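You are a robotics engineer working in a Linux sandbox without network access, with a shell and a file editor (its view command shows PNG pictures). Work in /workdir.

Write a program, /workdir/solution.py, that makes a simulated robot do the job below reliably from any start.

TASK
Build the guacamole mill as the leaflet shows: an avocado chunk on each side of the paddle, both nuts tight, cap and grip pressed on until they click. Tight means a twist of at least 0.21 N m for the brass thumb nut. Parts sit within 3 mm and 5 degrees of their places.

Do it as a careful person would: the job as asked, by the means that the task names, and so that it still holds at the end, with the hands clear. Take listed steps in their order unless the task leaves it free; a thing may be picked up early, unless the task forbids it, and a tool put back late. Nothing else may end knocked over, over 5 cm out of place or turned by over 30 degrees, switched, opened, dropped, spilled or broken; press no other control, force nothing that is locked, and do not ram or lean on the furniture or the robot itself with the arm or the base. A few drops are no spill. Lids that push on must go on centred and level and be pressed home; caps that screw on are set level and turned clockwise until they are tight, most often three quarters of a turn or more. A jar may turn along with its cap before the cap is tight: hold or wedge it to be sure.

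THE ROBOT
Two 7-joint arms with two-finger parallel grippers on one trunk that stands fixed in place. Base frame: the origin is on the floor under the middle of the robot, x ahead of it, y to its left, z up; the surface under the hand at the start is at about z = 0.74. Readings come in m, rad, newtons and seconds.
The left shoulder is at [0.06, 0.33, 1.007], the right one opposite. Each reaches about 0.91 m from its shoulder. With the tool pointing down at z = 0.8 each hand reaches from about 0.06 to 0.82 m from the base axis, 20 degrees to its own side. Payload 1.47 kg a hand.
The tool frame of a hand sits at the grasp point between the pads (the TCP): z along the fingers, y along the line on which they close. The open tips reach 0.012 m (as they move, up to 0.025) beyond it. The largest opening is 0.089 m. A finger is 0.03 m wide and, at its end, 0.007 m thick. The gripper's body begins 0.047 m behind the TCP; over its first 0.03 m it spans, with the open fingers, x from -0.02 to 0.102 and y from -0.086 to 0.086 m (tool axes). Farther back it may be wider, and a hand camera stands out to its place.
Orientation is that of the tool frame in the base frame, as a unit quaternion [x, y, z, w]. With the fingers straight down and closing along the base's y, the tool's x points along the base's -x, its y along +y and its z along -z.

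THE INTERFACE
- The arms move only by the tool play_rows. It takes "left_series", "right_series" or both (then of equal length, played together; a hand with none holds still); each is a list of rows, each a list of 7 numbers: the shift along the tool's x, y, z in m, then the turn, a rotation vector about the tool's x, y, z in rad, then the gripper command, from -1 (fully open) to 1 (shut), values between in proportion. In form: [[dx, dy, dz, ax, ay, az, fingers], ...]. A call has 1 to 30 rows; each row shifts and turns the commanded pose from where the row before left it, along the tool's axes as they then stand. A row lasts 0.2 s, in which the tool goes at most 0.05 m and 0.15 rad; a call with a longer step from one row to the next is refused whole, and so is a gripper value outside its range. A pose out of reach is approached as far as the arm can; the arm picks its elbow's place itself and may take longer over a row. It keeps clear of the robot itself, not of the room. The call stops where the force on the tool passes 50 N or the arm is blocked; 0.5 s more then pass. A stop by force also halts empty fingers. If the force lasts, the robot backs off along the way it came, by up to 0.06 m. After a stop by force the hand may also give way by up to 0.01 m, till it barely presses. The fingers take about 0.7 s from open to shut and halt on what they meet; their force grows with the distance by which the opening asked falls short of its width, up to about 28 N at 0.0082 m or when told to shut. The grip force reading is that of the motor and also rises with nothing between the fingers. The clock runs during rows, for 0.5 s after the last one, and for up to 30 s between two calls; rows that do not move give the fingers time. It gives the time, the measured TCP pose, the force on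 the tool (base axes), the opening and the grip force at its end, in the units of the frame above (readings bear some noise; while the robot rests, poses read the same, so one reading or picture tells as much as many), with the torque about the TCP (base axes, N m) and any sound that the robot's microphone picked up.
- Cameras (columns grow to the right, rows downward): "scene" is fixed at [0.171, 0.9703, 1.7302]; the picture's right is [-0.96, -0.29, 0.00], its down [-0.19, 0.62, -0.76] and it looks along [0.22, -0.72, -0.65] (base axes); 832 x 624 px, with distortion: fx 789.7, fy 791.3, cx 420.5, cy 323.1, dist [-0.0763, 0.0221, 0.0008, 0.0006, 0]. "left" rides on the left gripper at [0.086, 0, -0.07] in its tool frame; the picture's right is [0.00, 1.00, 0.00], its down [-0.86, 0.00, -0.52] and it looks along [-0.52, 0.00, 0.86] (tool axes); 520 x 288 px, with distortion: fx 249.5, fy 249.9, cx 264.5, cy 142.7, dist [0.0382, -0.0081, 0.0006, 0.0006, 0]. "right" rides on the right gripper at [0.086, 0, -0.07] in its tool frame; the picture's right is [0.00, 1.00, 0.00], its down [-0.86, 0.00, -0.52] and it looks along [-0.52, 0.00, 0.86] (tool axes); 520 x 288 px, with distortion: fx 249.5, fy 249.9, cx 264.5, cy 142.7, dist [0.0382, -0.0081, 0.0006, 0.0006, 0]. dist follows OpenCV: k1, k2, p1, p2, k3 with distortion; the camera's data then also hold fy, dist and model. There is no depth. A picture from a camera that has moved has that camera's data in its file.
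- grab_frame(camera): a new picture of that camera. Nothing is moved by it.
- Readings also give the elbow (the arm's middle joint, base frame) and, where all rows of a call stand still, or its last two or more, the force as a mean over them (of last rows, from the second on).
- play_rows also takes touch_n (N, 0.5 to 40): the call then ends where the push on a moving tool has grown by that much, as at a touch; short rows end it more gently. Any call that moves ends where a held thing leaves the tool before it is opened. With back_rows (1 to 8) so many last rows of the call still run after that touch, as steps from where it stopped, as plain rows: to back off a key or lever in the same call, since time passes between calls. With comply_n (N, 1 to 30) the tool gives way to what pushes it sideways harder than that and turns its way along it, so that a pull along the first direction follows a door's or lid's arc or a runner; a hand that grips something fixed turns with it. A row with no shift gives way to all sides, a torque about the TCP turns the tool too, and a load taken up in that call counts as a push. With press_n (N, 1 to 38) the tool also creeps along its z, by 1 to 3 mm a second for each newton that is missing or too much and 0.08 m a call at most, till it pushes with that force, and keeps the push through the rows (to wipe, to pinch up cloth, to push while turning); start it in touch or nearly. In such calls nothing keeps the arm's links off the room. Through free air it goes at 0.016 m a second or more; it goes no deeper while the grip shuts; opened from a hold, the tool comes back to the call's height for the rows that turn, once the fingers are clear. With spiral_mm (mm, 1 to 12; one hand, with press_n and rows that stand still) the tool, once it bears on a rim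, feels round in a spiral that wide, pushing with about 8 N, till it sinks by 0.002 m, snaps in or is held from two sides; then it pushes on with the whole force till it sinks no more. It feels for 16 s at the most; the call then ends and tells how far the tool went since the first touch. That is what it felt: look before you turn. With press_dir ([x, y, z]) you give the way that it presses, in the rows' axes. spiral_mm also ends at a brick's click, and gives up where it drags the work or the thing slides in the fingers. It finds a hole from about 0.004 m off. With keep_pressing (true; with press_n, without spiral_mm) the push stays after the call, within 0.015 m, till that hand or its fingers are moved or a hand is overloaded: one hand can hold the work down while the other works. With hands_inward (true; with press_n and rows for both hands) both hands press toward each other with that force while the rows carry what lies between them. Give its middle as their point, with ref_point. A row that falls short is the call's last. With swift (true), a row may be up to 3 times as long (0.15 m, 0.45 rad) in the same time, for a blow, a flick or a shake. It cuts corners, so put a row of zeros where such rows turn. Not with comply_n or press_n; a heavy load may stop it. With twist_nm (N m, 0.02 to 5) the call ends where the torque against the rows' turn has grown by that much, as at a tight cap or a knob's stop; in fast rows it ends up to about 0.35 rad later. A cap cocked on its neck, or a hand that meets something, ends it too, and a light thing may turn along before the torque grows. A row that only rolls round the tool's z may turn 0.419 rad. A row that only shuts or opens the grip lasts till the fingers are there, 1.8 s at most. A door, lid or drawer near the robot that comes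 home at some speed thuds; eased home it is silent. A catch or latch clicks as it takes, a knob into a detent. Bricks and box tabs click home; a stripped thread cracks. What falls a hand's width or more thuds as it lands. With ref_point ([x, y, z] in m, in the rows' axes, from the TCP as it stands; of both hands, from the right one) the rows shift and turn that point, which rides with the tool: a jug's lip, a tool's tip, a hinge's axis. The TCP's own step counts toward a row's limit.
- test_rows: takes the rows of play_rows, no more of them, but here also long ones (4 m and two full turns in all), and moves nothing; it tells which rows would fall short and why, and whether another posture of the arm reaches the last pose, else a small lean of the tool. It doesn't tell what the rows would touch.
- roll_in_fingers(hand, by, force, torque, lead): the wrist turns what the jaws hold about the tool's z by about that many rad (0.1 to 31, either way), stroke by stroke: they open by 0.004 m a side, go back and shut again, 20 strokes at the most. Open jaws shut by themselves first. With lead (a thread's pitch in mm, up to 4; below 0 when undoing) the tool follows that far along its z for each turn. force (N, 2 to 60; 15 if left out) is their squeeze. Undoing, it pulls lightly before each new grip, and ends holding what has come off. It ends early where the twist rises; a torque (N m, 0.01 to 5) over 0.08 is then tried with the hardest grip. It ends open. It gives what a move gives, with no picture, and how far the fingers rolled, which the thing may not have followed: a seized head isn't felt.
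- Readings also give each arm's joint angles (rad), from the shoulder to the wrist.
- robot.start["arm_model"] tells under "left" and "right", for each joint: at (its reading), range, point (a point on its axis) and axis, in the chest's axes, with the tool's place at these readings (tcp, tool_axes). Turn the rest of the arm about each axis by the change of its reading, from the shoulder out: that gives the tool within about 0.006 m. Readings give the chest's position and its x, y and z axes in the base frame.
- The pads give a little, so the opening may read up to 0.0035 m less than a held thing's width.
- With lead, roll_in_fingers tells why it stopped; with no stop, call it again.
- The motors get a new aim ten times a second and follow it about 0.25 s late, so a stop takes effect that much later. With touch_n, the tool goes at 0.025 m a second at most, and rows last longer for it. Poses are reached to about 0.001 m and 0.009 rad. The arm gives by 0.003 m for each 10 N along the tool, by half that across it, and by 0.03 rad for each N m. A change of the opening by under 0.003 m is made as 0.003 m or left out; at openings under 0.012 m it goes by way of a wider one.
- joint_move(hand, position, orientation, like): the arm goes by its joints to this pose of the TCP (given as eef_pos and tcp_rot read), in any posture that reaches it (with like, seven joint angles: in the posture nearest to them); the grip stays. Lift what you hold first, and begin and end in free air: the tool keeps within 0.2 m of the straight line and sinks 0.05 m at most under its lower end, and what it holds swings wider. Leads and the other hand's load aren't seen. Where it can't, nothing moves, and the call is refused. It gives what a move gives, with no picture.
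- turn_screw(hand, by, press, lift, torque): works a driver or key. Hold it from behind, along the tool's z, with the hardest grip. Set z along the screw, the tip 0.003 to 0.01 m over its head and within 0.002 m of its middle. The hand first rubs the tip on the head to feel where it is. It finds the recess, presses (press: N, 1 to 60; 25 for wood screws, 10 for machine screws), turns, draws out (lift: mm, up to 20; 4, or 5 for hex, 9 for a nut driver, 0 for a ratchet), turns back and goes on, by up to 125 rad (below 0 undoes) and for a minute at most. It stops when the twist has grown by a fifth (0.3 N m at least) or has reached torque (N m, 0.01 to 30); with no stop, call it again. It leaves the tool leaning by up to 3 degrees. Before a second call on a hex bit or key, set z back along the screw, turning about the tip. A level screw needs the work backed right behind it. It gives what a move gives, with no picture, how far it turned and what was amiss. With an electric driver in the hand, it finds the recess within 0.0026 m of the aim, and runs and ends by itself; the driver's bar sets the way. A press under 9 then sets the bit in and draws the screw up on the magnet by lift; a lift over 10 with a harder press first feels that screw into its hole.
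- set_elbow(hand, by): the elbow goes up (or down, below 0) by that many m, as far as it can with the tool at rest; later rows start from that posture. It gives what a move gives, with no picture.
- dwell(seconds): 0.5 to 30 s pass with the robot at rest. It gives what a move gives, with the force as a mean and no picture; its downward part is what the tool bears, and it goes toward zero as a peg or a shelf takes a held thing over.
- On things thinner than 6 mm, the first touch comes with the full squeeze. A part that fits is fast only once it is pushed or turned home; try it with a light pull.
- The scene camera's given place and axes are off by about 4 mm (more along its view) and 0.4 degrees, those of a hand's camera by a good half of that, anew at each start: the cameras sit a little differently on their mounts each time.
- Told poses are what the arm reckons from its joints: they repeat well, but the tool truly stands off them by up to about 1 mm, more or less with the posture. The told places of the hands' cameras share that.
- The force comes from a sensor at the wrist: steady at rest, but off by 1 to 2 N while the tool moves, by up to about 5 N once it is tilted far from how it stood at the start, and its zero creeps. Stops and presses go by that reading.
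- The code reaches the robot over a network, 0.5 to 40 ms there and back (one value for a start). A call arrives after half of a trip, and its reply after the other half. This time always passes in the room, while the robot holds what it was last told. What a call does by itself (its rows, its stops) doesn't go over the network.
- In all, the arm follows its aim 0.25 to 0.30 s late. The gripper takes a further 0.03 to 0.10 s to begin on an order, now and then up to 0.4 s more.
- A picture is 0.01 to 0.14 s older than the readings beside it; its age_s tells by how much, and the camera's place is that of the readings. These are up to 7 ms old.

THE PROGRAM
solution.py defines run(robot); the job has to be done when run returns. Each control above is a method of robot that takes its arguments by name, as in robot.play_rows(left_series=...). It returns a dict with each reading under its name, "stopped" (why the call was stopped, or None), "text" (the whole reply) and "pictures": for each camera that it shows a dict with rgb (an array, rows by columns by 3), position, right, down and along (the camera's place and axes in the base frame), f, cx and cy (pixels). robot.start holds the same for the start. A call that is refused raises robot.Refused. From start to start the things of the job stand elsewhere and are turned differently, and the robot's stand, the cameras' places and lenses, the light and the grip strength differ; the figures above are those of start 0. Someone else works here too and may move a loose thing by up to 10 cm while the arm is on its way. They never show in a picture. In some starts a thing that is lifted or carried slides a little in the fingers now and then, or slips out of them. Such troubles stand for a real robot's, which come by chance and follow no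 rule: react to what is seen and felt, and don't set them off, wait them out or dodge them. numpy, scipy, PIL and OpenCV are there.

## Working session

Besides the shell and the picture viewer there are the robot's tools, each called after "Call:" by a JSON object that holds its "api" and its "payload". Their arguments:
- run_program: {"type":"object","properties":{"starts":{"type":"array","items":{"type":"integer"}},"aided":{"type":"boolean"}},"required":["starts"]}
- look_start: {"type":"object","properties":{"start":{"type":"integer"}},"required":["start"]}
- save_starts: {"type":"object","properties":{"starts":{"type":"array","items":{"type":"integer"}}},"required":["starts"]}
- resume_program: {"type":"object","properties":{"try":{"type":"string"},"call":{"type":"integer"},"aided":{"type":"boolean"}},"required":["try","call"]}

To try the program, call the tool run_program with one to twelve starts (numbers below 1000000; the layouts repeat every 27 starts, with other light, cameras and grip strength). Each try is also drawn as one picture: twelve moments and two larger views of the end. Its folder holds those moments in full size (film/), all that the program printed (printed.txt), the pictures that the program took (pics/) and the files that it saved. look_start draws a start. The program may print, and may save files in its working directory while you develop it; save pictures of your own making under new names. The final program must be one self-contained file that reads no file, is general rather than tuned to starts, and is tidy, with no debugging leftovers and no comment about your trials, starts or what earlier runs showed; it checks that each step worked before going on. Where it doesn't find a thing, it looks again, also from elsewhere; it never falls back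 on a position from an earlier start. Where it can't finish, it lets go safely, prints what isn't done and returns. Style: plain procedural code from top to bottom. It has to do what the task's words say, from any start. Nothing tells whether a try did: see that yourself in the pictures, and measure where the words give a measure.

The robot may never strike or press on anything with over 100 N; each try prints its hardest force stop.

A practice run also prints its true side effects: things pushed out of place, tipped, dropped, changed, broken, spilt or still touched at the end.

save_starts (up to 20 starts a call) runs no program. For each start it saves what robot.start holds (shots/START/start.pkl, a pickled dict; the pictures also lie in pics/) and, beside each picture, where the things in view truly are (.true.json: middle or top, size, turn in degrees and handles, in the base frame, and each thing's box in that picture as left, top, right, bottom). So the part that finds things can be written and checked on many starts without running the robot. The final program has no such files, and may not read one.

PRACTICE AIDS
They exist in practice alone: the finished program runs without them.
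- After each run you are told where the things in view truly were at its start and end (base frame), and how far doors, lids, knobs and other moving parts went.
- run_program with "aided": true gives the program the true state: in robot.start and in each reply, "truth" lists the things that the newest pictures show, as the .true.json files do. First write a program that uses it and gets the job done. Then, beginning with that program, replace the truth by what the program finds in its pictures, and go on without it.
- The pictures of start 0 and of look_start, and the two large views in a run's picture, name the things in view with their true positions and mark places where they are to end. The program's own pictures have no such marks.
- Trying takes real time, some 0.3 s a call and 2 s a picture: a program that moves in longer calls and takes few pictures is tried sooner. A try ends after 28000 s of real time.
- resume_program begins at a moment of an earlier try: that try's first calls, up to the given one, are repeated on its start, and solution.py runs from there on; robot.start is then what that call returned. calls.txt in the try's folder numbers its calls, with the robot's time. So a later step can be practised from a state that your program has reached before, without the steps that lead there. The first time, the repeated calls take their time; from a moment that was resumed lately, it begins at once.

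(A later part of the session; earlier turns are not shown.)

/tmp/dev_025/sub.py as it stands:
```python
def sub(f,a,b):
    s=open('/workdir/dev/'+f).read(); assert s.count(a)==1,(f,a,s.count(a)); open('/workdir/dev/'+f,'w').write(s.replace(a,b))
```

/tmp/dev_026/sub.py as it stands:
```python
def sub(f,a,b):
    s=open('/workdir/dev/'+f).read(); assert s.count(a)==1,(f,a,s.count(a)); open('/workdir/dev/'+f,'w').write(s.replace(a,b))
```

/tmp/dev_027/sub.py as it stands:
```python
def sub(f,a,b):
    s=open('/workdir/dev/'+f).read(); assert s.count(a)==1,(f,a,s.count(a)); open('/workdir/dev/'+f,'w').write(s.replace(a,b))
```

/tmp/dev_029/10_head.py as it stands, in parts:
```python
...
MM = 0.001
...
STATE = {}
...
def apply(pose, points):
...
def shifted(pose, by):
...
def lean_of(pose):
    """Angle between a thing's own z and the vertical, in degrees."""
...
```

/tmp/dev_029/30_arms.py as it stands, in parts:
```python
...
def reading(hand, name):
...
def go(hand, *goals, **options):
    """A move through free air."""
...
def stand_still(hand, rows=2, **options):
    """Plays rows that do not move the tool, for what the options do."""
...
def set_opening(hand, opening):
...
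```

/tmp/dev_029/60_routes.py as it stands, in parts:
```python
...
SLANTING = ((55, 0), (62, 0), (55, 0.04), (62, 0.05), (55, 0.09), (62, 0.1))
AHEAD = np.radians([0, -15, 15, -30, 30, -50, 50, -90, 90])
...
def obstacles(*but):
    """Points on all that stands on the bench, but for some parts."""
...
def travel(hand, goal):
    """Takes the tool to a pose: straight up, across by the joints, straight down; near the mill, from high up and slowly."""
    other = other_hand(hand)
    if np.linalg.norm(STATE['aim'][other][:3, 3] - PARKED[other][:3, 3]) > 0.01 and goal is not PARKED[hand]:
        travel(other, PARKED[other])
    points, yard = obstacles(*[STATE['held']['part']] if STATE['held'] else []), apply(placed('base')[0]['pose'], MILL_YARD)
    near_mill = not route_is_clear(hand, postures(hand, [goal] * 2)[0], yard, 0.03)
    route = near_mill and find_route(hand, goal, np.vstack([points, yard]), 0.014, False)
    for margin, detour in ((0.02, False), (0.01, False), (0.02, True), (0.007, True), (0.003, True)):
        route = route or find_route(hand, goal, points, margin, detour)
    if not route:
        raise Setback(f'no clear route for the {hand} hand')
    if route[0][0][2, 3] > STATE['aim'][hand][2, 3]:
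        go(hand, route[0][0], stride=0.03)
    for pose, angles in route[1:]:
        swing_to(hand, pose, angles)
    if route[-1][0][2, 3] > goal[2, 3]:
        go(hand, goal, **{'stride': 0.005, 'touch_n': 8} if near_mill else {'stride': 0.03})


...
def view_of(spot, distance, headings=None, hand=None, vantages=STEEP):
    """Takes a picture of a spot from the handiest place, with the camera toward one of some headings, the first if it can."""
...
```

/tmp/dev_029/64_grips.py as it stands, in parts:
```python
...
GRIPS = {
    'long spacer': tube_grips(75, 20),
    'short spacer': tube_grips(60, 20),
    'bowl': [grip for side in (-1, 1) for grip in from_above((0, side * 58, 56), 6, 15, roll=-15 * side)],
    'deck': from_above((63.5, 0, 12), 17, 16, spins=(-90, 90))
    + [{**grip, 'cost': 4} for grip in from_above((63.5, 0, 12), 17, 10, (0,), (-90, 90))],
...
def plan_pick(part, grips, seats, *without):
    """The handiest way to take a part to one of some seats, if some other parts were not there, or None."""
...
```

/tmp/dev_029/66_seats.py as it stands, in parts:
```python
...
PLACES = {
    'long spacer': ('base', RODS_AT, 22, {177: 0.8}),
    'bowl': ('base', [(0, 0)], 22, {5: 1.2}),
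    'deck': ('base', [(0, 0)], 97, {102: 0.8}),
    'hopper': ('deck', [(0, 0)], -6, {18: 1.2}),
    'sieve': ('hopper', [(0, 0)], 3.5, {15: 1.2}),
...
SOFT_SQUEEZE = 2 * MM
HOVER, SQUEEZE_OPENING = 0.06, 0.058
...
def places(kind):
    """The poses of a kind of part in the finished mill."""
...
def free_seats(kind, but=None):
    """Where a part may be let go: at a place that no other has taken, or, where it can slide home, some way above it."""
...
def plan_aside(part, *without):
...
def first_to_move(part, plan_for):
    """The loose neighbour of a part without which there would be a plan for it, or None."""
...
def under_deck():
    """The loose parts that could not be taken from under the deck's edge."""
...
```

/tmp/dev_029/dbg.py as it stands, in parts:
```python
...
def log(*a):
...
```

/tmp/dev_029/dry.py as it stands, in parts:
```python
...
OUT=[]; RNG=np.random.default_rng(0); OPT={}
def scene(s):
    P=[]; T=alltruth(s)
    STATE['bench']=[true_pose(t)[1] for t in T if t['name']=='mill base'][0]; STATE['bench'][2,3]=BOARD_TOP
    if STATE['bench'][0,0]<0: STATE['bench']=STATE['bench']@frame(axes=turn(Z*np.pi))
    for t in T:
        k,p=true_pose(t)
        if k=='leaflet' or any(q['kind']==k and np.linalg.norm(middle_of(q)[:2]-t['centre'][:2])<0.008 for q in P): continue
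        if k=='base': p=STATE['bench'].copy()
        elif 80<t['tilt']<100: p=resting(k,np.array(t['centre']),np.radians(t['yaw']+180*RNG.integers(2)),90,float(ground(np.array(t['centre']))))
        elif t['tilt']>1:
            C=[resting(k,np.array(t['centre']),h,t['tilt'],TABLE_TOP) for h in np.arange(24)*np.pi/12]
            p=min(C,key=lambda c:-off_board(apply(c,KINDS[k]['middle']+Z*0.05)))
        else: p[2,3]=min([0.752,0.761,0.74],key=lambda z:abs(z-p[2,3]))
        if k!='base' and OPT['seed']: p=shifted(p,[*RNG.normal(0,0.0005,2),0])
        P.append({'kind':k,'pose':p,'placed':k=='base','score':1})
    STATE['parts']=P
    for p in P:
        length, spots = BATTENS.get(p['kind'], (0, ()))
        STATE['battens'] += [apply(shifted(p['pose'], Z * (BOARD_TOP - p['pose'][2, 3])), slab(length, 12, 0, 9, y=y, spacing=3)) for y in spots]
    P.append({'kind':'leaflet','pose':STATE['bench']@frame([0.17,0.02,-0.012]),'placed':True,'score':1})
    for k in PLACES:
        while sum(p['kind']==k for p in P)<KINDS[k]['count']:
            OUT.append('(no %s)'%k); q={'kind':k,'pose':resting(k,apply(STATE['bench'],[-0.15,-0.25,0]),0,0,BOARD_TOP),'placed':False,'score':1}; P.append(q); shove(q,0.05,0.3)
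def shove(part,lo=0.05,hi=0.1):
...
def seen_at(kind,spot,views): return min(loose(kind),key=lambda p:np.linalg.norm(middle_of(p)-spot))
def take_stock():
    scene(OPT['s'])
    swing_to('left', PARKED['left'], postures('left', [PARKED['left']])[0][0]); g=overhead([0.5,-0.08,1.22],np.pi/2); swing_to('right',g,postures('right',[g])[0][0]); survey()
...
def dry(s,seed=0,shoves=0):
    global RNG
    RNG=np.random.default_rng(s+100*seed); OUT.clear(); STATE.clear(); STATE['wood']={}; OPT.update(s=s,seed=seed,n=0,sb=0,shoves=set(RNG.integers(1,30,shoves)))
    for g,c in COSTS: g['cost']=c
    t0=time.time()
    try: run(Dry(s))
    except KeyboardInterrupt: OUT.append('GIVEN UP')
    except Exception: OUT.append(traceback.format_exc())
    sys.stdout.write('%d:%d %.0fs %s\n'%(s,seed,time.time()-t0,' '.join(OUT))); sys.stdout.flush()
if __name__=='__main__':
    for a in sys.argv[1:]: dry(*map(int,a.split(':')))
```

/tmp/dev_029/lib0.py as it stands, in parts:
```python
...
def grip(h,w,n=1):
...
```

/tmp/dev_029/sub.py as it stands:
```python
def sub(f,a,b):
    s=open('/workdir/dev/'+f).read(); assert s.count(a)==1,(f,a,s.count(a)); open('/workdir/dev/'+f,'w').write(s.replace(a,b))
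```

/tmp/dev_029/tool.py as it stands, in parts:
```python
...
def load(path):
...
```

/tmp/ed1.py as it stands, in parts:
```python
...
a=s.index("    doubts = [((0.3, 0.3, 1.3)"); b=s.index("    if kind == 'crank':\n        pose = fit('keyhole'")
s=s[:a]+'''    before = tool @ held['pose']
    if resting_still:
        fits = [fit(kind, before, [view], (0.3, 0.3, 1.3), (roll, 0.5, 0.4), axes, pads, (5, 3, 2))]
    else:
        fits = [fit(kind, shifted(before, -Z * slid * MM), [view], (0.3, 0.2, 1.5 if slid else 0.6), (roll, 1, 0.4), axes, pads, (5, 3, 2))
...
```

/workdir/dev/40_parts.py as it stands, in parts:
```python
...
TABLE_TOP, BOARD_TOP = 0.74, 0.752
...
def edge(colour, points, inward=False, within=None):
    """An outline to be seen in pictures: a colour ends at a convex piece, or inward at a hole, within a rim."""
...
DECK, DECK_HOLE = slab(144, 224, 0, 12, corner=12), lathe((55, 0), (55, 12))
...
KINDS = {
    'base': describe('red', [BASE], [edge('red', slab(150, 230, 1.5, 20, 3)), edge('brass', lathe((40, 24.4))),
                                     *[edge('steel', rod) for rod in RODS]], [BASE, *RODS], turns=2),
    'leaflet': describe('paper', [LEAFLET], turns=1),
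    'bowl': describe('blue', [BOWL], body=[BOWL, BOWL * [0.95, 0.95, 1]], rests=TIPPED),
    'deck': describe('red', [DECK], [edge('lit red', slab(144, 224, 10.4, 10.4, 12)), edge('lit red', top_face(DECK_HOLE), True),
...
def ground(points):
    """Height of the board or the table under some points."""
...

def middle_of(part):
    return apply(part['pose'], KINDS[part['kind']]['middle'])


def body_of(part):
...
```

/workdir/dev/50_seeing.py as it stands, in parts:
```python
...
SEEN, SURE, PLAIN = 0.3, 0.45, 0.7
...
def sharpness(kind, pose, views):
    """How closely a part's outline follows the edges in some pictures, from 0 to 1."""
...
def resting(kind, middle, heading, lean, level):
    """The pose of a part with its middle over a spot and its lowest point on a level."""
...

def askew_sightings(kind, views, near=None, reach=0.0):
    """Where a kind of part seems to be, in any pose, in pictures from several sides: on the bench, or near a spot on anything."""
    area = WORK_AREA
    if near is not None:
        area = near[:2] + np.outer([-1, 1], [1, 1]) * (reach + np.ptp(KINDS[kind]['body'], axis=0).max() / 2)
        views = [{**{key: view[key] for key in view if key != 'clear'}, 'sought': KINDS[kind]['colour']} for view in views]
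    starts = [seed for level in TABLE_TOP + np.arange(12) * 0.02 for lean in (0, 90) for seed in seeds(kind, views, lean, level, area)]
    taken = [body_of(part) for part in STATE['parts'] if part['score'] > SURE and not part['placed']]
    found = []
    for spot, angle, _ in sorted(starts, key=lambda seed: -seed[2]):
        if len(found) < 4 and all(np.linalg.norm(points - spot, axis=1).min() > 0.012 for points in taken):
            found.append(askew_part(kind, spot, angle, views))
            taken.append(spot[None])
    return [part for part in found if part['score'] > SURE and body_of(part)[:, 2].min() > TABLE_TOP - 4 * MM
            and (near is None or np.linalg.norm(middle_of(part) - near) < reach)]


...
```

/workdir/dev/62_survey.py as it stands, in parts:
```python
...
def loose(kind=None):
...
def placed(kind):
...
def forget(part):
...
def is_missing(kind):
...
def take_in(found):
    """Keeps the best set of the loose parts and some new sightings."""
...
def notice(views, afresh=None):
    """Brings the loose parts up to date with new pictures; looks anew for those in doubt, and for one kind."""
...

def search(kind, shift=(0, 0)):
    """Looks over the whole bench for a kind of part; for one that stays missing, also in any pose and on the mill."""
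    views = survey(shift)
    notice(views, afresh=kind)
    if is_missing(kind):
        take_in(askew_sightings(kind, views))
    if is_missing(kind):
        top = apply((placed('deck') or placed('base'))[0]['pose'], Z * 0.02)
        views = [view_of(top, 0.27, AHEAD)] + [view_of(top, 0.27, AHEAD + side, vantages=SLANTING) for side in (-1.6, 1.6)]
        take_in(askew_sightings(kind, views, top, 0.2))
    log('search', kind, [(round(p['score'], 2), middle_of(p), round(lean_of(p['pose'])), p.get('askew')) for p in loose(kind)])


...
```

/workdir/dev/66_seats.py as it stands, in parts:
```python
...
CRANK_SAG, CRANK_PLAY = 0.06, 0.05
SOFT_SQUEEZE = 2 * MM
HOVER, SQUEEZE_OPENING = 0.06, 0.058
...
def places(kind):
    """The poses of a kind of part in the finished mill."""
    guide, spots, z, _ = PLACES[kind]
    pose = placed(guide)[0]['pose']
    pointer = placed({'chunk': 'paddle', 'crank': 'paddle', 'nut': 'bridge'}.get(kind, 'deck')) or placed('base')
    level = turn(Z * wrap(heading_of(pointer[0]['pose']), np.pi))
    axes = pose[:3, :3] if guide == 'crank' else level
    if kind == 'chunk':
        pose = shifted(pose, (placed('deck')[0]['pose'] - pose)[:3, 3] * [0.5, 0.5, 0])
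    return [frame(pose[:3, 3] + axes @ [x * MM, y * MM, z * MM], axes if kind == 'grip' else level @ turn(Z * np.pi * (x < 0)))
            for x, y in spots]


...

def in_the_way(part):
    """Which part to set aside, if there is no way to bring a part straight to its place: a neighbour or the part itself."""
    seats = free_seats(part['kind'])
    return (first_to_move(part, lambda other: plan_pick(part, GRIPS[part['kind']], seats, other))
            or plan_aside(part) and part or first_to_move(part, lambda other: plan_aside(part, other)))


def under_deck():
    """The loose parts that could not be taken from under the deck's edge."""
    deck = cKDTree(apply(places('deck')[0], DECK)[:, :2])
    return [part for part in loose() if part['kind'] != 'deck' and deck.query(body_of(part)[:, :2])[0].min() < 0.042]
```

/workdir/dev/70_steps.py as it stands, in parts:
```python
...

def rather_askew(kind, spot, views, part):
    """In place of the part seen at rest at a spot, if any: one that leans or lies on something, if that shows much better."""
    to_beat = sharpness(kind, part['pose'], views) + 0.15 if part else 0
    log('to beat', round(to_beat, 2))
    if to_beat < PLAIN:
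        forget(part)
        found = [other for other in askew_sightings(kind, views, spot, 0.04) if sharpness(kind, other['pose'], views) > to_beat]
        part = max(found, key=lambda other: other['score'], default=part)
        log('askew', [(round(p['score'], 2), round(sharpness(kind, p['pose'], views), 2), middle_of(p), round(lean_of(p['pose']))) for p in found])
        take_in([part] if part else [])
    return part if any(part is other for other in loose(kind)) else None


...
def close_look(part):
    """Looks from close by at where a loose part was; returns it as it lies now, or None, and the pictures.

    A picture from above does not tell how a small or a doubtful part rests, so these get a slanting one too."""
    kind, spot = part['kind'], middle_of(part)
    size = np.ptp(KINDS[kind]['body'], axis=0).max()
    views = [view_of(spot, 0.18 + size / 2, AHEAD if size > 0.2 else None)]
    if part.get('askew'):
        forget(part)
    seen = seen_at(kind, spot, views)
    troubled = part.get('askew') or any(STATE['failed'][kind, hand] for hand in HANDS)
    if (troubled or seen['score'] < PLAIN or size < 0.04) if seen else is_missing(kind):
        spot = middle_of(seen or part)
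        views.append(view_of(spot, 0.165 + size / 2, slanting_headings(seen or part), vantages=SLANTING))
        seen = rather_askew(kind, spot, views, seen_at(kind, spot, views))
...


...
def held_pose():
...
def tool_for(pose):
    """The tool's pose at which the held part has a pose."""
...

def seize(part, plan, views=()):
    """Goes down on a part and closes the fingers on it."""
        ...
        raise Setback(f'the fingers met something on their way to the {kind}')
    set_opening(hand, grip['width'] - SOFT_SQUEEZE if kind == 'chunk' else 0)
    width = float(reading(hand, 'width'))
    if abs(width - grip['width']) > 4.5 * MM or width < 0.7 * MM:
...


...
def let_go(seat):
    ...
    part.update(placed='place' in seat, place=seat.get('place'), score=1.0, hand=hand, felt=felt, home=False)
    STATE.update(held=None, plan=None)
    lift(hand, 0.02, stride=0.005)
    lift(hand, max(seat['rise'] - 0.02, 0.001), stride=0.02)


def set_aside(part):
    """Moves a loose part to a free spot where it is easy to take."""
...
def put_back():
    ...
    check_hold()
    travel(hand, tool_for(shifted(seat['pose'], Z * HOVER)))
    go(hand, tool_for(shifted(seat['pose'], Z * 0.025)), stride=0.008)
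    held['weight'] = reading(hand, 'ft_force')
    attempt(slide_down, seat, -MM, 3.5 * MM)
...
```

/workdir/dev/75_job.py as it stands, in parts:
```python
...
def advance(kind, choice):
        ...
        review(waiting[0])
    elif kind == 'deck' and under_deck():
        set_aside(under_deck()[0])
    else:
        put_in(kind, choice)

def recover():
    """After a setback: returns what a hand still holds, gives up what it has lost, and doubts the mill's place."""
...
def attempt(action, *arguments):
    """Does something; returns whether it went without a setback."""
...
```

```bash
cd /workdir; cat dev/tool.py dev/z.py; cat /tmp/d2.py | head -30
```

```text
import sys,pickle,glob,json,os
for f in sorted(glob.glob('/workdir/dev/[1-7][0-9]_*.py')): exec(compile(open(f).read(),f,'exec'))
np.set_printoptions(precision=4,suppress=True,linewidth=170)
log=peek=lambda *a: None
STATE['wood']={}
def start_mount(s,h):
    st=pickle.load(open(f'/workdir/shots/{s}/start.pkl','rb'))
    return calibrate([make_view(h,st['pictures'][h],0.089,CAMERA_MOUNT)])
def oldview(run,name,s,h,w=0.089):
    return make_view(pickle.load(open(f'/workdir/runs/{run}/{name}.pkl','rb')),w,start_mount(s,h))
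def rectify(v,o,a,b,ra,rb,res,grid=0.005):
    A,B=np.meshgrid(np.arange(ra[0],ra[1],res),np.arange(rb[1],rb[0],-res))
    uv=project(v,np.array(o)+A[...,None]*np.array(a)+B[...,None]*np.array(b)).astype(np.float32)
    im=cv2.remap(v['image'],uv[...,0],uv[...,1],cv2.INTER_CUBIC)
    im=(255*(im.clip(0,255)/255)**0.8).astype(np.uint8)[:,:,::-1].copy(); ov=im.copy()
    for k in range(-60,61):
        col=(0,0,255) if k==0 else (255,0,0) if k%2==0 else (255,255,0)
        c=int(round((k*grid-ra[0])/res)); cv2.line(ov,(c,0),(c,im.shape[0]),col,1)
        c=int(round((rb[1]-k*grid)/res)); cv2.line(ov,(0,c),(im.shape[1],c),col,1)
    return cv2.addWeighted(im,0.65,ov,0.35,0)
def side(v,o,ra,rb,res,grid=0.005):
    d=unit((np.array(o)-v['eye'][:3,3])*[1,1,0]); return rectify(v,o,np.cross(d,Z),Z,ra,rb,res,grid)
def tile(ims,out='/workdir/m.png',W=1900):
    rows=[[]];x=0
    for i in ims:
        if x+i.shape[1]>W and rows[-1]: rows.append([]);x=0
        rows[-1].append(i);x+=i.shape[1]+4
    H=sum(max(i.shape[0] for i in r)+4 for r in rows);Wd=max(sum(i.shape[1]+4 for i in r) for r in rows);O=np.zeros((H,Wd,3),np.uint8);y=0
    for r in rows:
        x=0
        for i in r: O[y:y+i.shape[0],x:x+i.shape[1]]=i;x+=i.shape[1]+4
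        y+=max(i.shape[0] for i in r)+4
    cv2.imwrite(out,O)
class Fake:
    class Refused(Exception): pass
    def __init__(s,n): s.start=pickle.load(open(f'/workdir/shots/{n}/start.pkl','rb'))
def load(path):
    d=pickle.load(open(path,'rb')); v=make_view(d['hand'],d['pic'],d['width'] if d['width'] is not None else 0.089,d['mount']); v['rec']=d; v['name']=path; v['hand']=d['hand']; return v
def views(run): return [load(f) for f in sorted(glob.glob(f'/workdir/runs/{run}/v*.pkl'))]
def show(v,scale=1,text=None):
    im=cv2.resize((255*(v['image'].clip(0,255)/255)**0.8).astype(np.uint8)[:,:,::-1],None,fx=scale,fy=scale,interpolation=cv2.INTER_CUBIC).copy()
    cv2.putText(im,text or (os.path.basename(v['name'])[:4]+' '+str(v['rec']['tag'])),(3,14),0,0.5,(0,255,255),1); return im
def tri(*pairs):
    A=np.zeros((3,3));B=np.zeros(3)
    for v,px in pairs:
        d=unit(rays(v,px));M=np.eye(3)-np.outer(d,d);A+=M;B+=M@v['eye'][:3,3]
    return np.linalg.solve(A,B)
NAMES={'mill base':'base','little blue bowl':'bowl','hopper deck':'deck','steel hopper':'hopper','sieve disc':'sieve','mashing paddle':'paddle','peeled avocado chunk':'chunk','bearing bridge':'bridge','black crank':'crank','brass thumb nut':'nut','brass shaft cap':'cap','green crank grip':'grip','long spacer':'long spacer','short spacer':'short spacer','mill leaflet':'leaflet'}
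def true_pose(t):
    k=NAMES[t['name']]; b=KINDS[k]['body']; c=(b.min(0)+b.max(0))/2
    R=turn(Z*np.radians(t['yaw']+90))
    return k,frame(np.array(t['centre'])-R@c,R)
def draw(im,v,kind,pose,scale,col=(0,255,0)):
    for c,sp,px,n in contours(v,kind,pose):
        for p in px: cv2.circle(im,tuple(np.round(((p+.5)*scale-.5)*16).astype(int).tolist()),10,col,-1,cv2.LINE_AA,4)
def crop(im,v,kind,pose,scale,pad=14):
    p=project(v,apply(pose,KINDS[kind]['body'])); lo=np.maximum((p.min(0)-pad)*scale,0).astype(int); hi=np.maximum((p.max(0)+pad)*scale,1).astype(int); return im[lo[1]:hi[1],lo[0]:hi[0]].copy()
def surveys():
    out={}
    for s in (0,1,2,5,7,11,12,14):
        out[s]=[]
        for n,h in (('s0','left'),('s1','right'),('s2','right')):
            v=oldview(f'008_start{s}',n,s,h); v['truth']=pickle.load(open(f'/workdir/runs/008_start{s}/{n}.pkl','rb'))['truth']; v['name']=f'{s}{n}'; v['rec']={'tag':''}; out[s].append(v)
    return out
sys.path.insert(0,'/workdir')
def alltruth(s,V=()):
    T={}
    for f in glob.glob(f'/workdir/shots/{s%27}/pics/*.true.json'):
        for t in json.load(open(f))['things']: T[t['name'],tuple(np.round(t['centre'],2))]=t
    for v in V:
        for t in v.get('truth') or []: T[t['name'],tuple(np.round(t['centre'],2))]=t
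    return [t for t in T.values() if t['name'] in NAMES]
def compare(parts,T):
    o=''; used=set()
    for p in parts:
        b=KINDS[p['kind']]['body']; c=apply(p['pose'],(b.min(0)+b.max(0))/2)
        C=[t for t in T if NAMES[t['name']]==p['kind']]
        if not C: o+=' ?%s(%.2f,%s,L%d)'%(p['kind'],p['score'],np.round(c,3),lean_of(p['pose'])); continue
        t=min(C,key=lambda t:np.linalg.norm(c-t['centre'])); e=(c-t['centre'])*1000; used.add(id(t))
        dl=min(lean_of(p['pose']),180-lean_of(p['pose']))-min(t['tilt'],180-t['tilt'])
        if np.abs(e).max()>3.5 or abs(dl)>6 or p['score']<0.5: o+=' %s(%.2f e%s L%d/%d)'%(p['kind'],p['score'],np.round(e).astype(int),lean_of(p['pose']),t['tilt'])
    for k in KINDS:
        n=sum(p['kind']==k for p in parts)
        if n<KINDS[k]['count'] and k!='leaflet': o+=' MISSING '+k
    return o
def setup(run,s):
    STATE.pop('bench',None); get_ready(Fake(s%27)); V=views(run)
    for v in V: v['truth']=v['rec']['truth']
    p=[p for p in sort_out(sightings('base',V[:2])+sightings('deck',V[:2]),[]) if p['kind']=='base'][0]
    p.update(pose=p['pose'] @ frame(axes=turn(Z * np.pi * (p['pose'][0, 0] < 0))), placed=True)
    STATE['parts'],STATE['bench']=[p],p['pose']
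    for v in V: v.pop('clear',None)
    return V
def overlay(V,parts,scale=1.2):
    ims=[]
    for v in V:
        im=show(v,scale)
        for p in parts: draw(im,v,p['kind'],p['pose'],scale)
        ims.append(im)
    return ims
def why(hand,poses,openings,points,rise):
    poses=np.array(poses); angles,good=postures(hand,poses); above,ga=postures(hand,[shifted(p,Z*rise) for p in poses],angles); ag=arm_gaps(hand,angles,points)
    for i,p in enumerate(poses):
        B=hand_boxes(openings[0]); gs=[min(gap_to(points,shifted(p,Z*h),b[None]) for h in np.linspace(0,rise,3)) for b in B]
        print('   hd %4.0f tilt %2.0f'%(np.degrees(np.arctan2(p[1,0],p[0,0])),180-lean_of(p)),good[i],ga[i],angles[i].round(2),'dq %.2f arm %.3f head %.4f gap %.4f box %d'%(np.abs(above[i]-angles[i]).max(),ag[i],min(headroom(p[None],hand_boxes(o))[0] for o in openings),min(gs),np.argmin(gs)))
def build_to(last):
    for kind in PLACES:
        if kind==last: return
        for n in range(KINDS[kind]['count']):
            L=loose(kind)
            if L: STATE['parts']=[p for p in STATE['parts'] if p is not L[0]]
            STATE['parts'].append({'kind':kind,'pose':places(kind)[n],'placed':True,'score':1,'place':n})
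def at(run,n,start=None):
    v=load(f'/workdir/runs/{run}/v{n:03d}.pkl'); r=v['rec']
    if 'robot' not in STATE: get_ready(Fake(int(run.split('start')[1])%27))
    STATE['parts'],STATE['held']=r['parts'],r['held']; STATE['battens']=r.get('battens') or []; STATE['wood'].update(r.get('wood') or {})
    STATE['bench']=r['bench'] if r.get('bench') is not None else r['parts'][0]['pose']
    return v
def pic(run,n,scale=1.2,model=True):
    v=at(run,n); im=show(v,scale)
    if model:
        for p in STATE['parts']:
            if STATE['held'] and p is STATE['held']['part']: draw(im,v,p['kind'],v['tool']@STATE['held']['pose'],scale,(0,0,255))
            else: draw(im,v,p['kind'],p['pose'],scale)
    return im
exec(open('/workdir/dev/tool.py').read())
import re
def looks(run,a,b):
    return [int(m[1]) for m in re.finditer(r'#(\d+) look',open(f'runs/{run}/log.txt').read()) if a<=int(m[1])<=b]
def zoom(run,n,kind,scale=3,pad=30,model=True):
    v=at(run,n); im=show(v,scale); H=STATE['held']
    P=[(v['tool']@H['pose'] if H and p is H['part'] else p['pose']) for p in STATE['parts'] if p['kind']==kind]
    if model:
        for p in P: draw(im,v,kind,p,scale)
    c=crop(im,v,kind,P[0],scale,pad); cv2.putText(c,str(n),(3,14),0,0.5,(0,255,255),1); return c
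exec(open('/tmp/d1.py').read().split("if __name__")[0])
import io,contextlib
def ckq(r,n):
    with contextlib.redirect_stdout(io.StringIO()): ck(r,n)
```

```bash
cd /workdir; for f in runs/02[4-9]_*/log.txt runs/030_*/log.txt; do awk -v f=$f '/hover chunk/{c=1;n=0;s=""} c&&/ play /{n++; if(match($0,/ w [0-9.]+ [0-9.]+/)) { if(n>=4&&n<=6) s=s substr($0,RSTART,RLENGTH) " t" $1 " |"}; if(n==6){print f, s; c=0}}' $f; done | sed 's/runs.//; s/.log.txt//'
```

```text
025_start113  w 0.0412 1.8 t549.2 | w 0.0408 2.1 t550.6 | w 0.0408 2.0 t552.0 |
025_start113  w 0.0408 2.4 t592.1 | w 0.0408 2.4 t593.5 | w 0.0408 2.3 t594.9 |
025_start93  w 0.0409 1.9 t622.9 | w 0.0409 2.7 t624.2 | w 0.0409 2.4 t625.6 |
025_start93  w 0.0409 2.7 t660.2 | w 0.0409 2.3 t661.6 | w 0.0409 2.7 t663.0 |
026_start113  w 0.0408 1.7 t537.8 | w 0.0408 1.7 t539.2 | w 0.0408 2.6 t540.6 |
026_start113  w 0.0408 2.2 t593.2 | w 0.0408 2.9 t594.6 | w 0.0408 2.7 t596.0 |
026_start140  w 0.0409 2.4 t570.0 | w 0.0409 2.5 t571.4 | w 0.0409 1.3 t572.7 |
026_start140  w 0.0409 2.8 t624.1 | w 0.0409 2.0 t625.5 | w 0.0409 2.6 t626.8 |
026_start84  w 0.0408 2.3 t558.7 | w 0.0408 2.5 t560.1 | w 0.0408 2.7 t561.4 |
026_start84  w 0.0408 2.7 t612.7 | w 0.0408 2.8 t614.0 | w 0.0408 3.0 t615.4 |
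026_start99  w 0.0409 2.9 t1127.9 | w 0.0409 2.6 t1129.3 | w 0.0409 2.9 t1130.6 |
026_start99  w 0.0409 2.8 t1194.2 | w 0.0409 2.8 t1195.5 | w 0.0409 2.6 t1196.9 |
026_start99  w 0.0403 4.4 t1249.9 | w 0.0403 3.4 t1251.3 | w 0.0403 4.4 t1252.6 |
026_start99  w 0.0403 0.4 t1323.2 | w 0.0403 1.2 t1324.6 | w 0.0403 0.9 t1325.9 |
026_start99  w 0.0409 0.7 t1357.5 | w 0.0409 1.2 t1358.9 | w 0.0409 0.9 t1360.2 |
026_start99  w 0.0403 1.2 t1418.9 | w 0.0399 1.1 t1420.3 | w 0.0403 1.4 t1421.6 |
026_start99  w 0.0403 0.7 t1452.5 | w 0.0403 0.8 t1453.9 | w 0.0403 1.1 t1455.2 |
026_start99  w 0.0399 1.8 t1514.3 | w 0.0399 1.9 t1515.7 | w 0.0399 1.2 t1517.0 |
026_start99  w 0.0403 1.2 t1548.5 | w 0.0403 1.4 t1549.9 | w 0.0403 1.4 t1551.2 |
026_start99  w 0.0395 3.5 t1613.3 | w 0.0395 3.5 t1614.7 | w 0.0395 3.8 t1616.1 |
026_start99  w 0.0403 1.0 t1648.3 | w 0.0403 0.5 t1649.7 | w 0.0403 0.8 t1651.0 |
026_start99  w 0.0399 1.8 t1713.4 | w 0.0399 1.5 t1714.8 | w 0.0399 1.0 t1716.1 |
026_start99  w 0.0403 0.7 t1747.2 | w 0.0403 1.0 t1748.6 | w 0.0403 1.9 t1750.0 |
026_start99  w 0.0399 1.3 t1809.8 | w 0.0399 1.1 t1811.1 | w 0.0399 2.0 t1812.5 |
026_start99  w 0.0403 0.9 t1845.2 | w 0.0403 1.1 t1846.5 | w 0.0403 0.8 t1847.9 |
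026_start99  w 0.0409 1.2 t1908.1 | w 0.0409 0.4 t1909.4 | w 0.0409 0.6 t1910.8 |
026_start99  w 0.0403 1.4 t1942.8 | w 0.0403 1.1 t1944.1 | w 0.0403 1.5 t1945.5 |
026_start99  w 0.0403 0.8 t2006.6 | w 0.0403 0.8 t2007.9 | w 0.0403 0.7 t2009.3 |
026_start99  w 0.0409 1.2 t2065.4 | w 0.0403 1.5 t2066.8 | w 0.0403 1.1 t2068.1 |
027_start126  w 0.0407 1.9 t564.3 | w 0.0407 2.1 t565.7 | w 0.0407 2.2 t567.1 |
027_start126  w 0.0407 2.2 t618.7 | w 0.0407 2.5 t620.1 | w 0.0407 2.7 t621.5 |
027_start126  w 0.0407 2.4 t670.4 | w 0.0407 2.5 t671.8 | w 0.0407 2.4 t673.1 |
027_start126  w 0.0407 2.2 t727.7 | w 0.0407 2.0 t729.1 | w 0.0407 2.4 t730.5 |
027_start126  w 0.0407 2.7 t782.7 | w 0.0407 2.1 t784.1 | w 0.0407 2.2 t785.5 |
027_start126  w 0.0407 2.2 t838.8 | w 0.0407 2.6 t840.2 | w 0.0407 1.8 t841.6 |
027_start126  w 0.0407 2.5 t894.5 | w 0.0407 2.8 t895.9 | w 0.0407 2.3 t897.3 |
027_start126  w 0.0407 2.0 t951.6 | w 0.0407 2.1 t953.0 | w 0.0407 2.5 t954.4 |
027_start167  w 0.0409 2.1 t508.2 | w 0.0409 1.9 t509.5 | w 0.0409 2.2 t510.8 |
027_start167  w 0.0409 2.8 t560.9 | w 0.0409 2.3 t562.3 | w 0.0409 2.0 t563.6 |
030_start217  w 0.0407 2.9 t200.3 | w 0.0407 3.0 t201.7 | w 0.0407 2.7 t203.1 |
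030_start217  w 0.0407 2.4 t272.5 | w 0.0407 2.5 t273.9 | w 0.0407 2.8 t275.2 |
030_start217  w 0.0407 2.5 t757.5 | w 0.0407 2.5 t758.9 | w 0.0407 3.0 t760.3 |
030_start217  w 0.0412 3.2 t863.8 | w 0.0412 3.7 t865.1 | w 0.0412 3.3 t866.5 |
030_start220  w 0.0408 2.5 t871.5 | w 0.0408 2.4 t872.9 | w 0.0408 1.9 t874.3 |
030_start220  w 0.0412 1.7 t953.1 | w 0.0412 2.4 t954.5 | w 0.0412 2.6 t955.9 |
030_start222  w 0.0409 2.4 t840.0 | w 0.0409 1.7 t841.5 | w 0.0409 2.2 t842.8 |
030_start223  w 0.0408 2.2 t797.8 | w 0.0408 1.8 t799.2 | w 0.0408 2.0 t800.5 |
030_start223  w 0.0411 2.5 t887.8 | w 0.0411 2.8 t889.2 | w 0.0411 2.6 t890.5 |
030_start225  w 0.0407 1.8 t781.9 | w 0.0407 2.1 t783.3 | w 0.0407 2.4 t784.7 |
030_start225  w 0.0411 2.8 t868.4 | w 0.0411 2.6 t869.8 | w 0.0411 2.8 t871.2 |
030_start229  w 0.0405 3.8 t209.7 | w 0.0405 4.4 t211.1 | w 0.0405 4.0 t212.4 |
030_start229  w 0.0407 2.3 t914.5 | w 0.0407 2.7 t915.9 | w 0.0407 2.2 t917.3 |
030_start229  w 0.0423 9.0 t989.4 | w 0.0423 8.9 t990.8 | w 0.0423 9.0 t992.2 |
030_start232  w 0.0407 2.1 t663.7 | w 0.0407 2.7 t665.1 | w 0.0407 2.6 t666.5 |
030_start235  w 0.0385 22.1 t191.6 | w 0.0399 0.6 t192.2 | w 0.0403 0.9 t196.1 |
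030_start235  w 0.0399 0.9 t829.9 | w 0.0399 0.5 t831.3 | w 0.0399 1.0 t832.6 |
030_start237  w 0.0403 3.6 t290.4 | w 0.0403 4.0 t291.8 | w 0.0403 4.6 t293.2 |
030_start237  w 0.0395 0.0 t364.9 | w 0.0399 0.6 t366.3 | w 0.0399 1.4 t367.7 |
030_start238  w 0.0407 2.6 t767.2 | w 0.0407 2.2 t768.6 | w 0.0407 2.6 t770.0 |
030_start240  w 0.0408 2.0 t752.6 | w 0.0408 1.7 t754.0 | w 0.0408 2.3 t755.3 |
030_start240  w 0.0411 2.2 t840.7 | w 0.0411 2.9 t842.1 | w 0.0411 2.9 t843.5 |
```

```bash
cd /workdir; python3 - <<'E'
exec(open('/workdir/dev/sub.py').read())
sub('70_steps.py','''def rather_askew(kind, spot, views, part):
    """In place of the part seen at rest at a spot, if any: one that leans or lies on something, if that shows much better."""
    to_beat = sharpness(kind, part['pose'], views) + 0.15 if part else 0
    log('to beat', round(to_beat, 2))
    if to_beat < PLAIN:
        forget(part)
        found = [other for other in askew_sightings(kind, views, spot, 0.04) if sharpness(kind, other['pose'], views) > to_beat]
''','''def lies_otherwise(part, other):
    """Whether two sightings of a part differ by more than the pictures can mistake."""
    apart = np.degrees(np.arccos(min(abs(part['pose'][:3, 2] @ other['pose'][:3, 2]), 1)))
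    return apart > (22 if size_of(part['kind']) < 0.04 else 5) or abs(middle_of(part)[2] - middle_of(other)[2]) > 7 * MM


def rather_askew(kind, spot, views, part):
    """In place of the part seen at rest at a spot, if any: one that leans or lies on something, if that shows much better."""
    to_beat = sharpness(kind, part['pose'], views) + 0.15 if part else 0
    log('to beat', round(to_beat, 2))
    if to_beat < PLAIN:
        forget(part)
        found = [other for other in askew_sightings(kind, views, spot, 0.04)
                 if not part or sharpness(kind, other['pose'], views) > to_beat and lies_otherwise(part, other)]
''')
sub('70_steps.py','''    kind, spot = part['kind'], middle_of(part)
    size = np.ptp(KINDS[kind]['body'], axis=0).max()
''','''    kind, spot, size = part['kind'], middle_of(part), size_of(part['kind'])
''')
sub('40_parts.py','''def middle_of(part):''','''def size_of(kind):
    return np.ptp(KINDS[kind]['body'], axis=0).max()


def middle_of(part):''')
sub('50_seeing.py','''(reach + np.ptp(KINDS[kind]['body'], axis=0).max() / 2)''','''(reach + size_of(kind) / 2)''')
sub('50_seeing.py','''def askew_sightings(kind, views, near=None, reach=0.0):''','''def is_borne(part):
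    """Whether a part lies on the bench or on something, and not in the air or in the table."""
    points = body_of(part)
    return points[:, 2].min() > TABLE_TOP - 4 * MM and (
        (points[:, 2] - ground(points)).min() < 12 * MM or cKDTree(obstacles()).query(points)[0].min() < 7 * MM)


def askew_sightings(kind, views, near=None, reach=0.0):''')
sub('50_seeing.py','''    return [part for part in found if part['score'] > SURE and body_of(part)[:, 2].min() > TABLE_TOP - 4 * MM
            and (near is None or np.linalg.norm(middle_of(part) - near) < reach)]''','''    return [part for part in found
            if part['score'] > SURE and is_borne(part) and (near is None or np.linalg.norm(middle_of(part) - near) < reach)]''')
sub('62_survey.py','''def search(kind, shift=(0, 0)):''','''def search_round(kind, spot):
    """Looks for a kind of part round a spot, from above and from two sides, however it lies and on whatever."""
    views = [view_of(spot, 0.27)] + [view_of(spot, 0.27, AHEAD + side, vantages=SLANTING) for side in (-1.6, 1.6)]
    notice(views, afresh=kind)
    if is_missing(kind):
        take_in(askew_sightings(kind, views, spot, 0.2))
    log('search round', kind, [(round(p['score'], 2), middle_of(p), round(lean_of(p['pose'])), p.get('askew')) for p in loose(kind)])


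def search(kind, shift=(0, 0)):''')
sub('62_survey.py','''        top = apply((placed('deck') or placed('base'))[0]['pose'], Z * 0.02)
        views = [view_of(top, 0.27, AHEAD)] + [view_of(top, 0.27, AHEAD + side, vantages=SLANTING) for side in (-1.6, 1.6)]
        take_in(askew_sightings(kind, views, top, 0.2))
''','''        search_round(kind, apply((placed('deck') or placed('base'))[0]['pose'], Z * 0.02))
''')
sub('75_job.py','''            STATE.update(held=None, plan=None)
            forget(held['part'])
            search(held['part']['kind'])
''','''            look_for_fallen(held['part'], held_pose()[:3, 3])
''')
sub('75_job.py','''def recover():''','''def look_for_fallen(part, spot):
    """Finds a part again that left the fingers at a spot: under that spot, or else anywhere on the bench."""
    STATE.update(held=None, plan=None)
    forget(part)
    attempt(search_round, part['kind'], np.array([*spot[:2], BOARD_TOP + 0.04]))
    if is_missing(part['kind']):
        search(part['kind'])


def recover():''')
sub('60_routes.py','''(0.007, True), (0.003, True)):''','''(0.007, True), (0.003, True), (0.0005, True)):''')
sub('70_steps.py','''    travel(hand, tool_for(shifted(seat['pose'], Z * HOVER)))
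    go(hand, tool_for(shifted(seat['pose'], Z * 0.025)), stride=0.008)
''','''    if np.linalg.norm((held_pose() - seat['pose'])[:2, 3]) > 0.005:
        travel(hand, tool_for(shifted(seat['pose'], Z * HOVER)))
    go(hand, tool_for(shifted(seat['pose'], Z * 0.025)), stride=0.008)
''')
sub('70_steps.py','''def seize(part, plan, views=()):''','''def close_softly(hand, width):
    """Closes the fingers on a soft part just so far that they bear on it with a few newtons."""
    for squeeze in SOFT_SQUEEZES:
        set_opening(hand, width + 3 * MM)
        set_opening(hand, width - squeeze)
        stand_still(hand, 2)
        if reading(hand, 'gripper_force') > 1.5:
            return


def seize(part, plan, views=()):''')
sub('70_steps.py','''    set_opening(hand, grip['width'] - SOFT_SQUEEZE if kind == 'chunk' else 0)
''','''    if kind == 'chunk':
        close_softly(hand, grip['width'])
    else:
        set_opening(hand, 0)
''')
sub('66_seats.py','''SOFT_SQUEEZE = 2 * MM''','''SOFT_SQUEEZES = MM * np.array([2, 2.6, 3.2])''')
sub('66_seats.py','''def in_the_way(part):
    """Which part to set aside, if there is no way to bring a part straight to its place: a neighbour or the part itself."""
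    seats = free_seats(part['kind'])
    return (first_to_move(part, lambda other: plan_pick(part, GRIPS[part['kind']], seats, other))
            or plan_aside(part) and part or first_to_move(part, lambda other: plan_aside(part, other)))
''','''def movable(part):
    """A part, if it can be set aside; else the neighbour that has to go before it, or None."""
    return part if plan_aside(part) else first_to_move(part, lambda other: plan_aside(part, other))


def in_the_way(part):
    """Which part to set aside, if there is no way to bring a part straight to its place: a neighbour or the part itself."""
    seats = free_seats(part['kind'])
    return first_to_move(part, lambda other: plan_pick(part, GRIPS[part['kind']], seats, other)) or movable(part)
''')
sub('66_seats.py','''    """The loose parts that could not be taken from under the deck's edge."""
    deck = cKDTree(apply(places('deck')[0], DECK)[:, :2])
    return [part for part in loose() if part['kind'] != 'deck' and deck.query(body_of(part)[:, :2])[0].min() < 0.042]''','''    """A loose part to set aside, lest one should be out of reach under the deck's edge, or None."""
    deck = cKDTree(apply(places('deck')[0], DECK)[:, :2])
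    under = [part for part in loose() if part['kind'] != 'deck' and deck.query(body_of(part)[:, :2])[0].min() < 0.042]
    return next(filter(None, map(movable, under)), None)''')
sub('75_job.py','''    elif kind == 'deck' and under_deck():
        set_aside(under_deck()[0])
''','''    elif kind == 'deck' and (part := under_deck()):
        set_aside(part)
''')
E
grep -n "surveyed" runs/029_*/log.txt runs/030_*/log.txt | awk '{print $1,$(NF-2)}' | sed 's/.log.txt.*://' | tr '\n' ';'; for r in runs/02[4-7]_*; do echo -n "$r $(ls $r/ck* 2>/dev/null| head -1 | sed 's/.*ck//'); "; done
```

```text
runs/029_start56 46;runs/029_start58 50;runs/029_start62 43;runs/029_start67 47;runs/029_start69 47;runs/029_start71 48;runs/029_start74 45;runs/029_start75 40;runs/029_start76 39;runs/029_start77 42;runs/029_start78 45;runs/029_start79 50;runs/030_start217 34;runs/030_start220 35;runs/030_start222 36;runs/030_start223 31;runs/030_start225 29;runs/030_start226 33;runs/030_start229 32;runs/030_start232 33;runs/030_start235 32;runs/030_start237 29;runs/030_start238 28;runs/030_start240 35;runs/024_start107 017.pkl; runs/024_start81 018.pkl; runs/024_start82 017.pkl; runs/024_start86 016.pkl; runs/024_start88 018.pkl; runs/024_start92 018.pkl; runs/024_start95 017.pkl; runs/024_start97 016.pkl; runs/025_start113 017.pkl; runs/025_start84 018.pkl; runs/025_start93 017.pkl; runs/025_start99 017.pkl; runs/026_start113 017.pkl; runs/026_start140 017.pkl; runs/026_start84 018.pkl; runs/026_start99 017.pkl; runs/027_start108 017.pkl; runs/027_start126 018.pkl; runs/027_start134 018.pkl; runs/027_start167 018.pkl; 
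```

```bash
cd /workdir; python3 - <<'E'
exec(open('/workdir/dev/sub.py').read())
sub('dry.py','''def scene(s):
    P=[]''','''def real_scene(run):
    L=open(f'/workdir/runs/{run}/log.txt').read(); import re
    m=re.search(r'surveyed checkpoint (\\d+)',L) or re.search(r'checkpoint (\\d+)',L)
    d=pickle.load(open(f'/workdir/runs/{run}/ck{int(m[1]):03d}.pkl','rb'))
    STATE['bench'],STATE['battens'],STATE['parts']=d['bench'],d['battens'],d['parts']
    for p in loose():
        if p['score']<=SURE: OUT.append('(weak %s)'%p['kind'])
        p['score']=1; p.pop('askew',None)
        if OPT['seed']: p['pose']=shifted(p['pose'],[*RNG.normal(0,0.0006,2),0])
    for k in PLACES:
        while sum(p['kind']==k for p in STATE['parts'])<KINDS[k]['count']:
            OUT.append('(no %s)'%k); q={'kind':k,'pose':resting(k,apply(STATE['bench'],[-0.15,-0.25,0]),0,0,BOARD_TOP),'placed':False,'score':1}; STATE['parts'].append(q); shove(q,0.05,0.3)
def scene(s):
    if OPT.get('run'): return real_scene(OPT['run'])
    P=[]''')
sub('dry.py','''def take_stock():''','''def rather_askew(kind,spot,views,part): return part
def take_stock():''')
sub('dry.py','''    global RNG
''','''    global RNG
    OPT['run']=None
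    if not str(s).isdigit(): OPT['run']=s; s=int(s.split('start')[1])%27
    s,seed,shoves=int(s),int(seed),int(shoves)
''')
sub('dry.py',"dry(*map(int,a.split(':')))","dry(*a.split(':'))")
E
export OMP_NUM_THREADS=1; (python3 dev/dry.py 030_start232 > /tmp/o1.txt &  python3 dev/dry.py 030_start237 > /tmp/o2.txt; wait); cat /tmp/o1.txt /tmp/o2.txt
```

```text
16:0 125s (weak bowl) lon:r1.3@60 lon:r1.3@60 bow:r0.9 >chu:r2.1 >gri:r11.2 >bri:r4.0 dec:l1.7 hop:l0.8 sie:l2.7 pad:r0.4 chu:r5.7@9 chu:r6.3@9 sho:r1.0@60 sho:r3.4 bri:r0.9 nut:r2.9 >nut:r4.9 nut:r2.1 cra:r1.1 cap:r2.4 gri:r2.5 The mill is built.
21:0 95s lon:r1.4@60 lon:r1.3@60 bow:r0.9 >bri:r2.4 dec:l1.2 hop:l0.8 sie:l2.6 pad:r0.5 chu:r5.7@9 chu:r5.3@5 sho:r1.0@60 sho:r2.4@60 bri:r1.0 nut:r2.2 nut:r2.8 cra:r1.2 cap:r2.6 gri:r3.3 The mill is built.
```

```bash
cd /workdir; dev/build.sh dev/dbg.py; rm -rf /tmp/dev_031; cp -r dev /tmp/dev_031; export OMP_NUM_THREADS=1; nohup nice -n 19 python3 dev/dry.py 030_start235 029_start74 029_start75 029_start76 029_start77 029_start78 029_start79 030_start238 030_start240 030_start235:1:3 029_start74:1:3 029_start75:1:3 029_start76:1:3 029_start77:1:3 029_start78:1:3 029_start79:1:3 027_start108:1:3 027_start126:1:3 027_start134:1:3 027_start167:1:3 026_start113:1:3 026_start140:1:3 026_start84:1:3 025_start93:1:3 > /tmp/dryA.txt 2>&1 &
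```

```text
2238 solution.py
```

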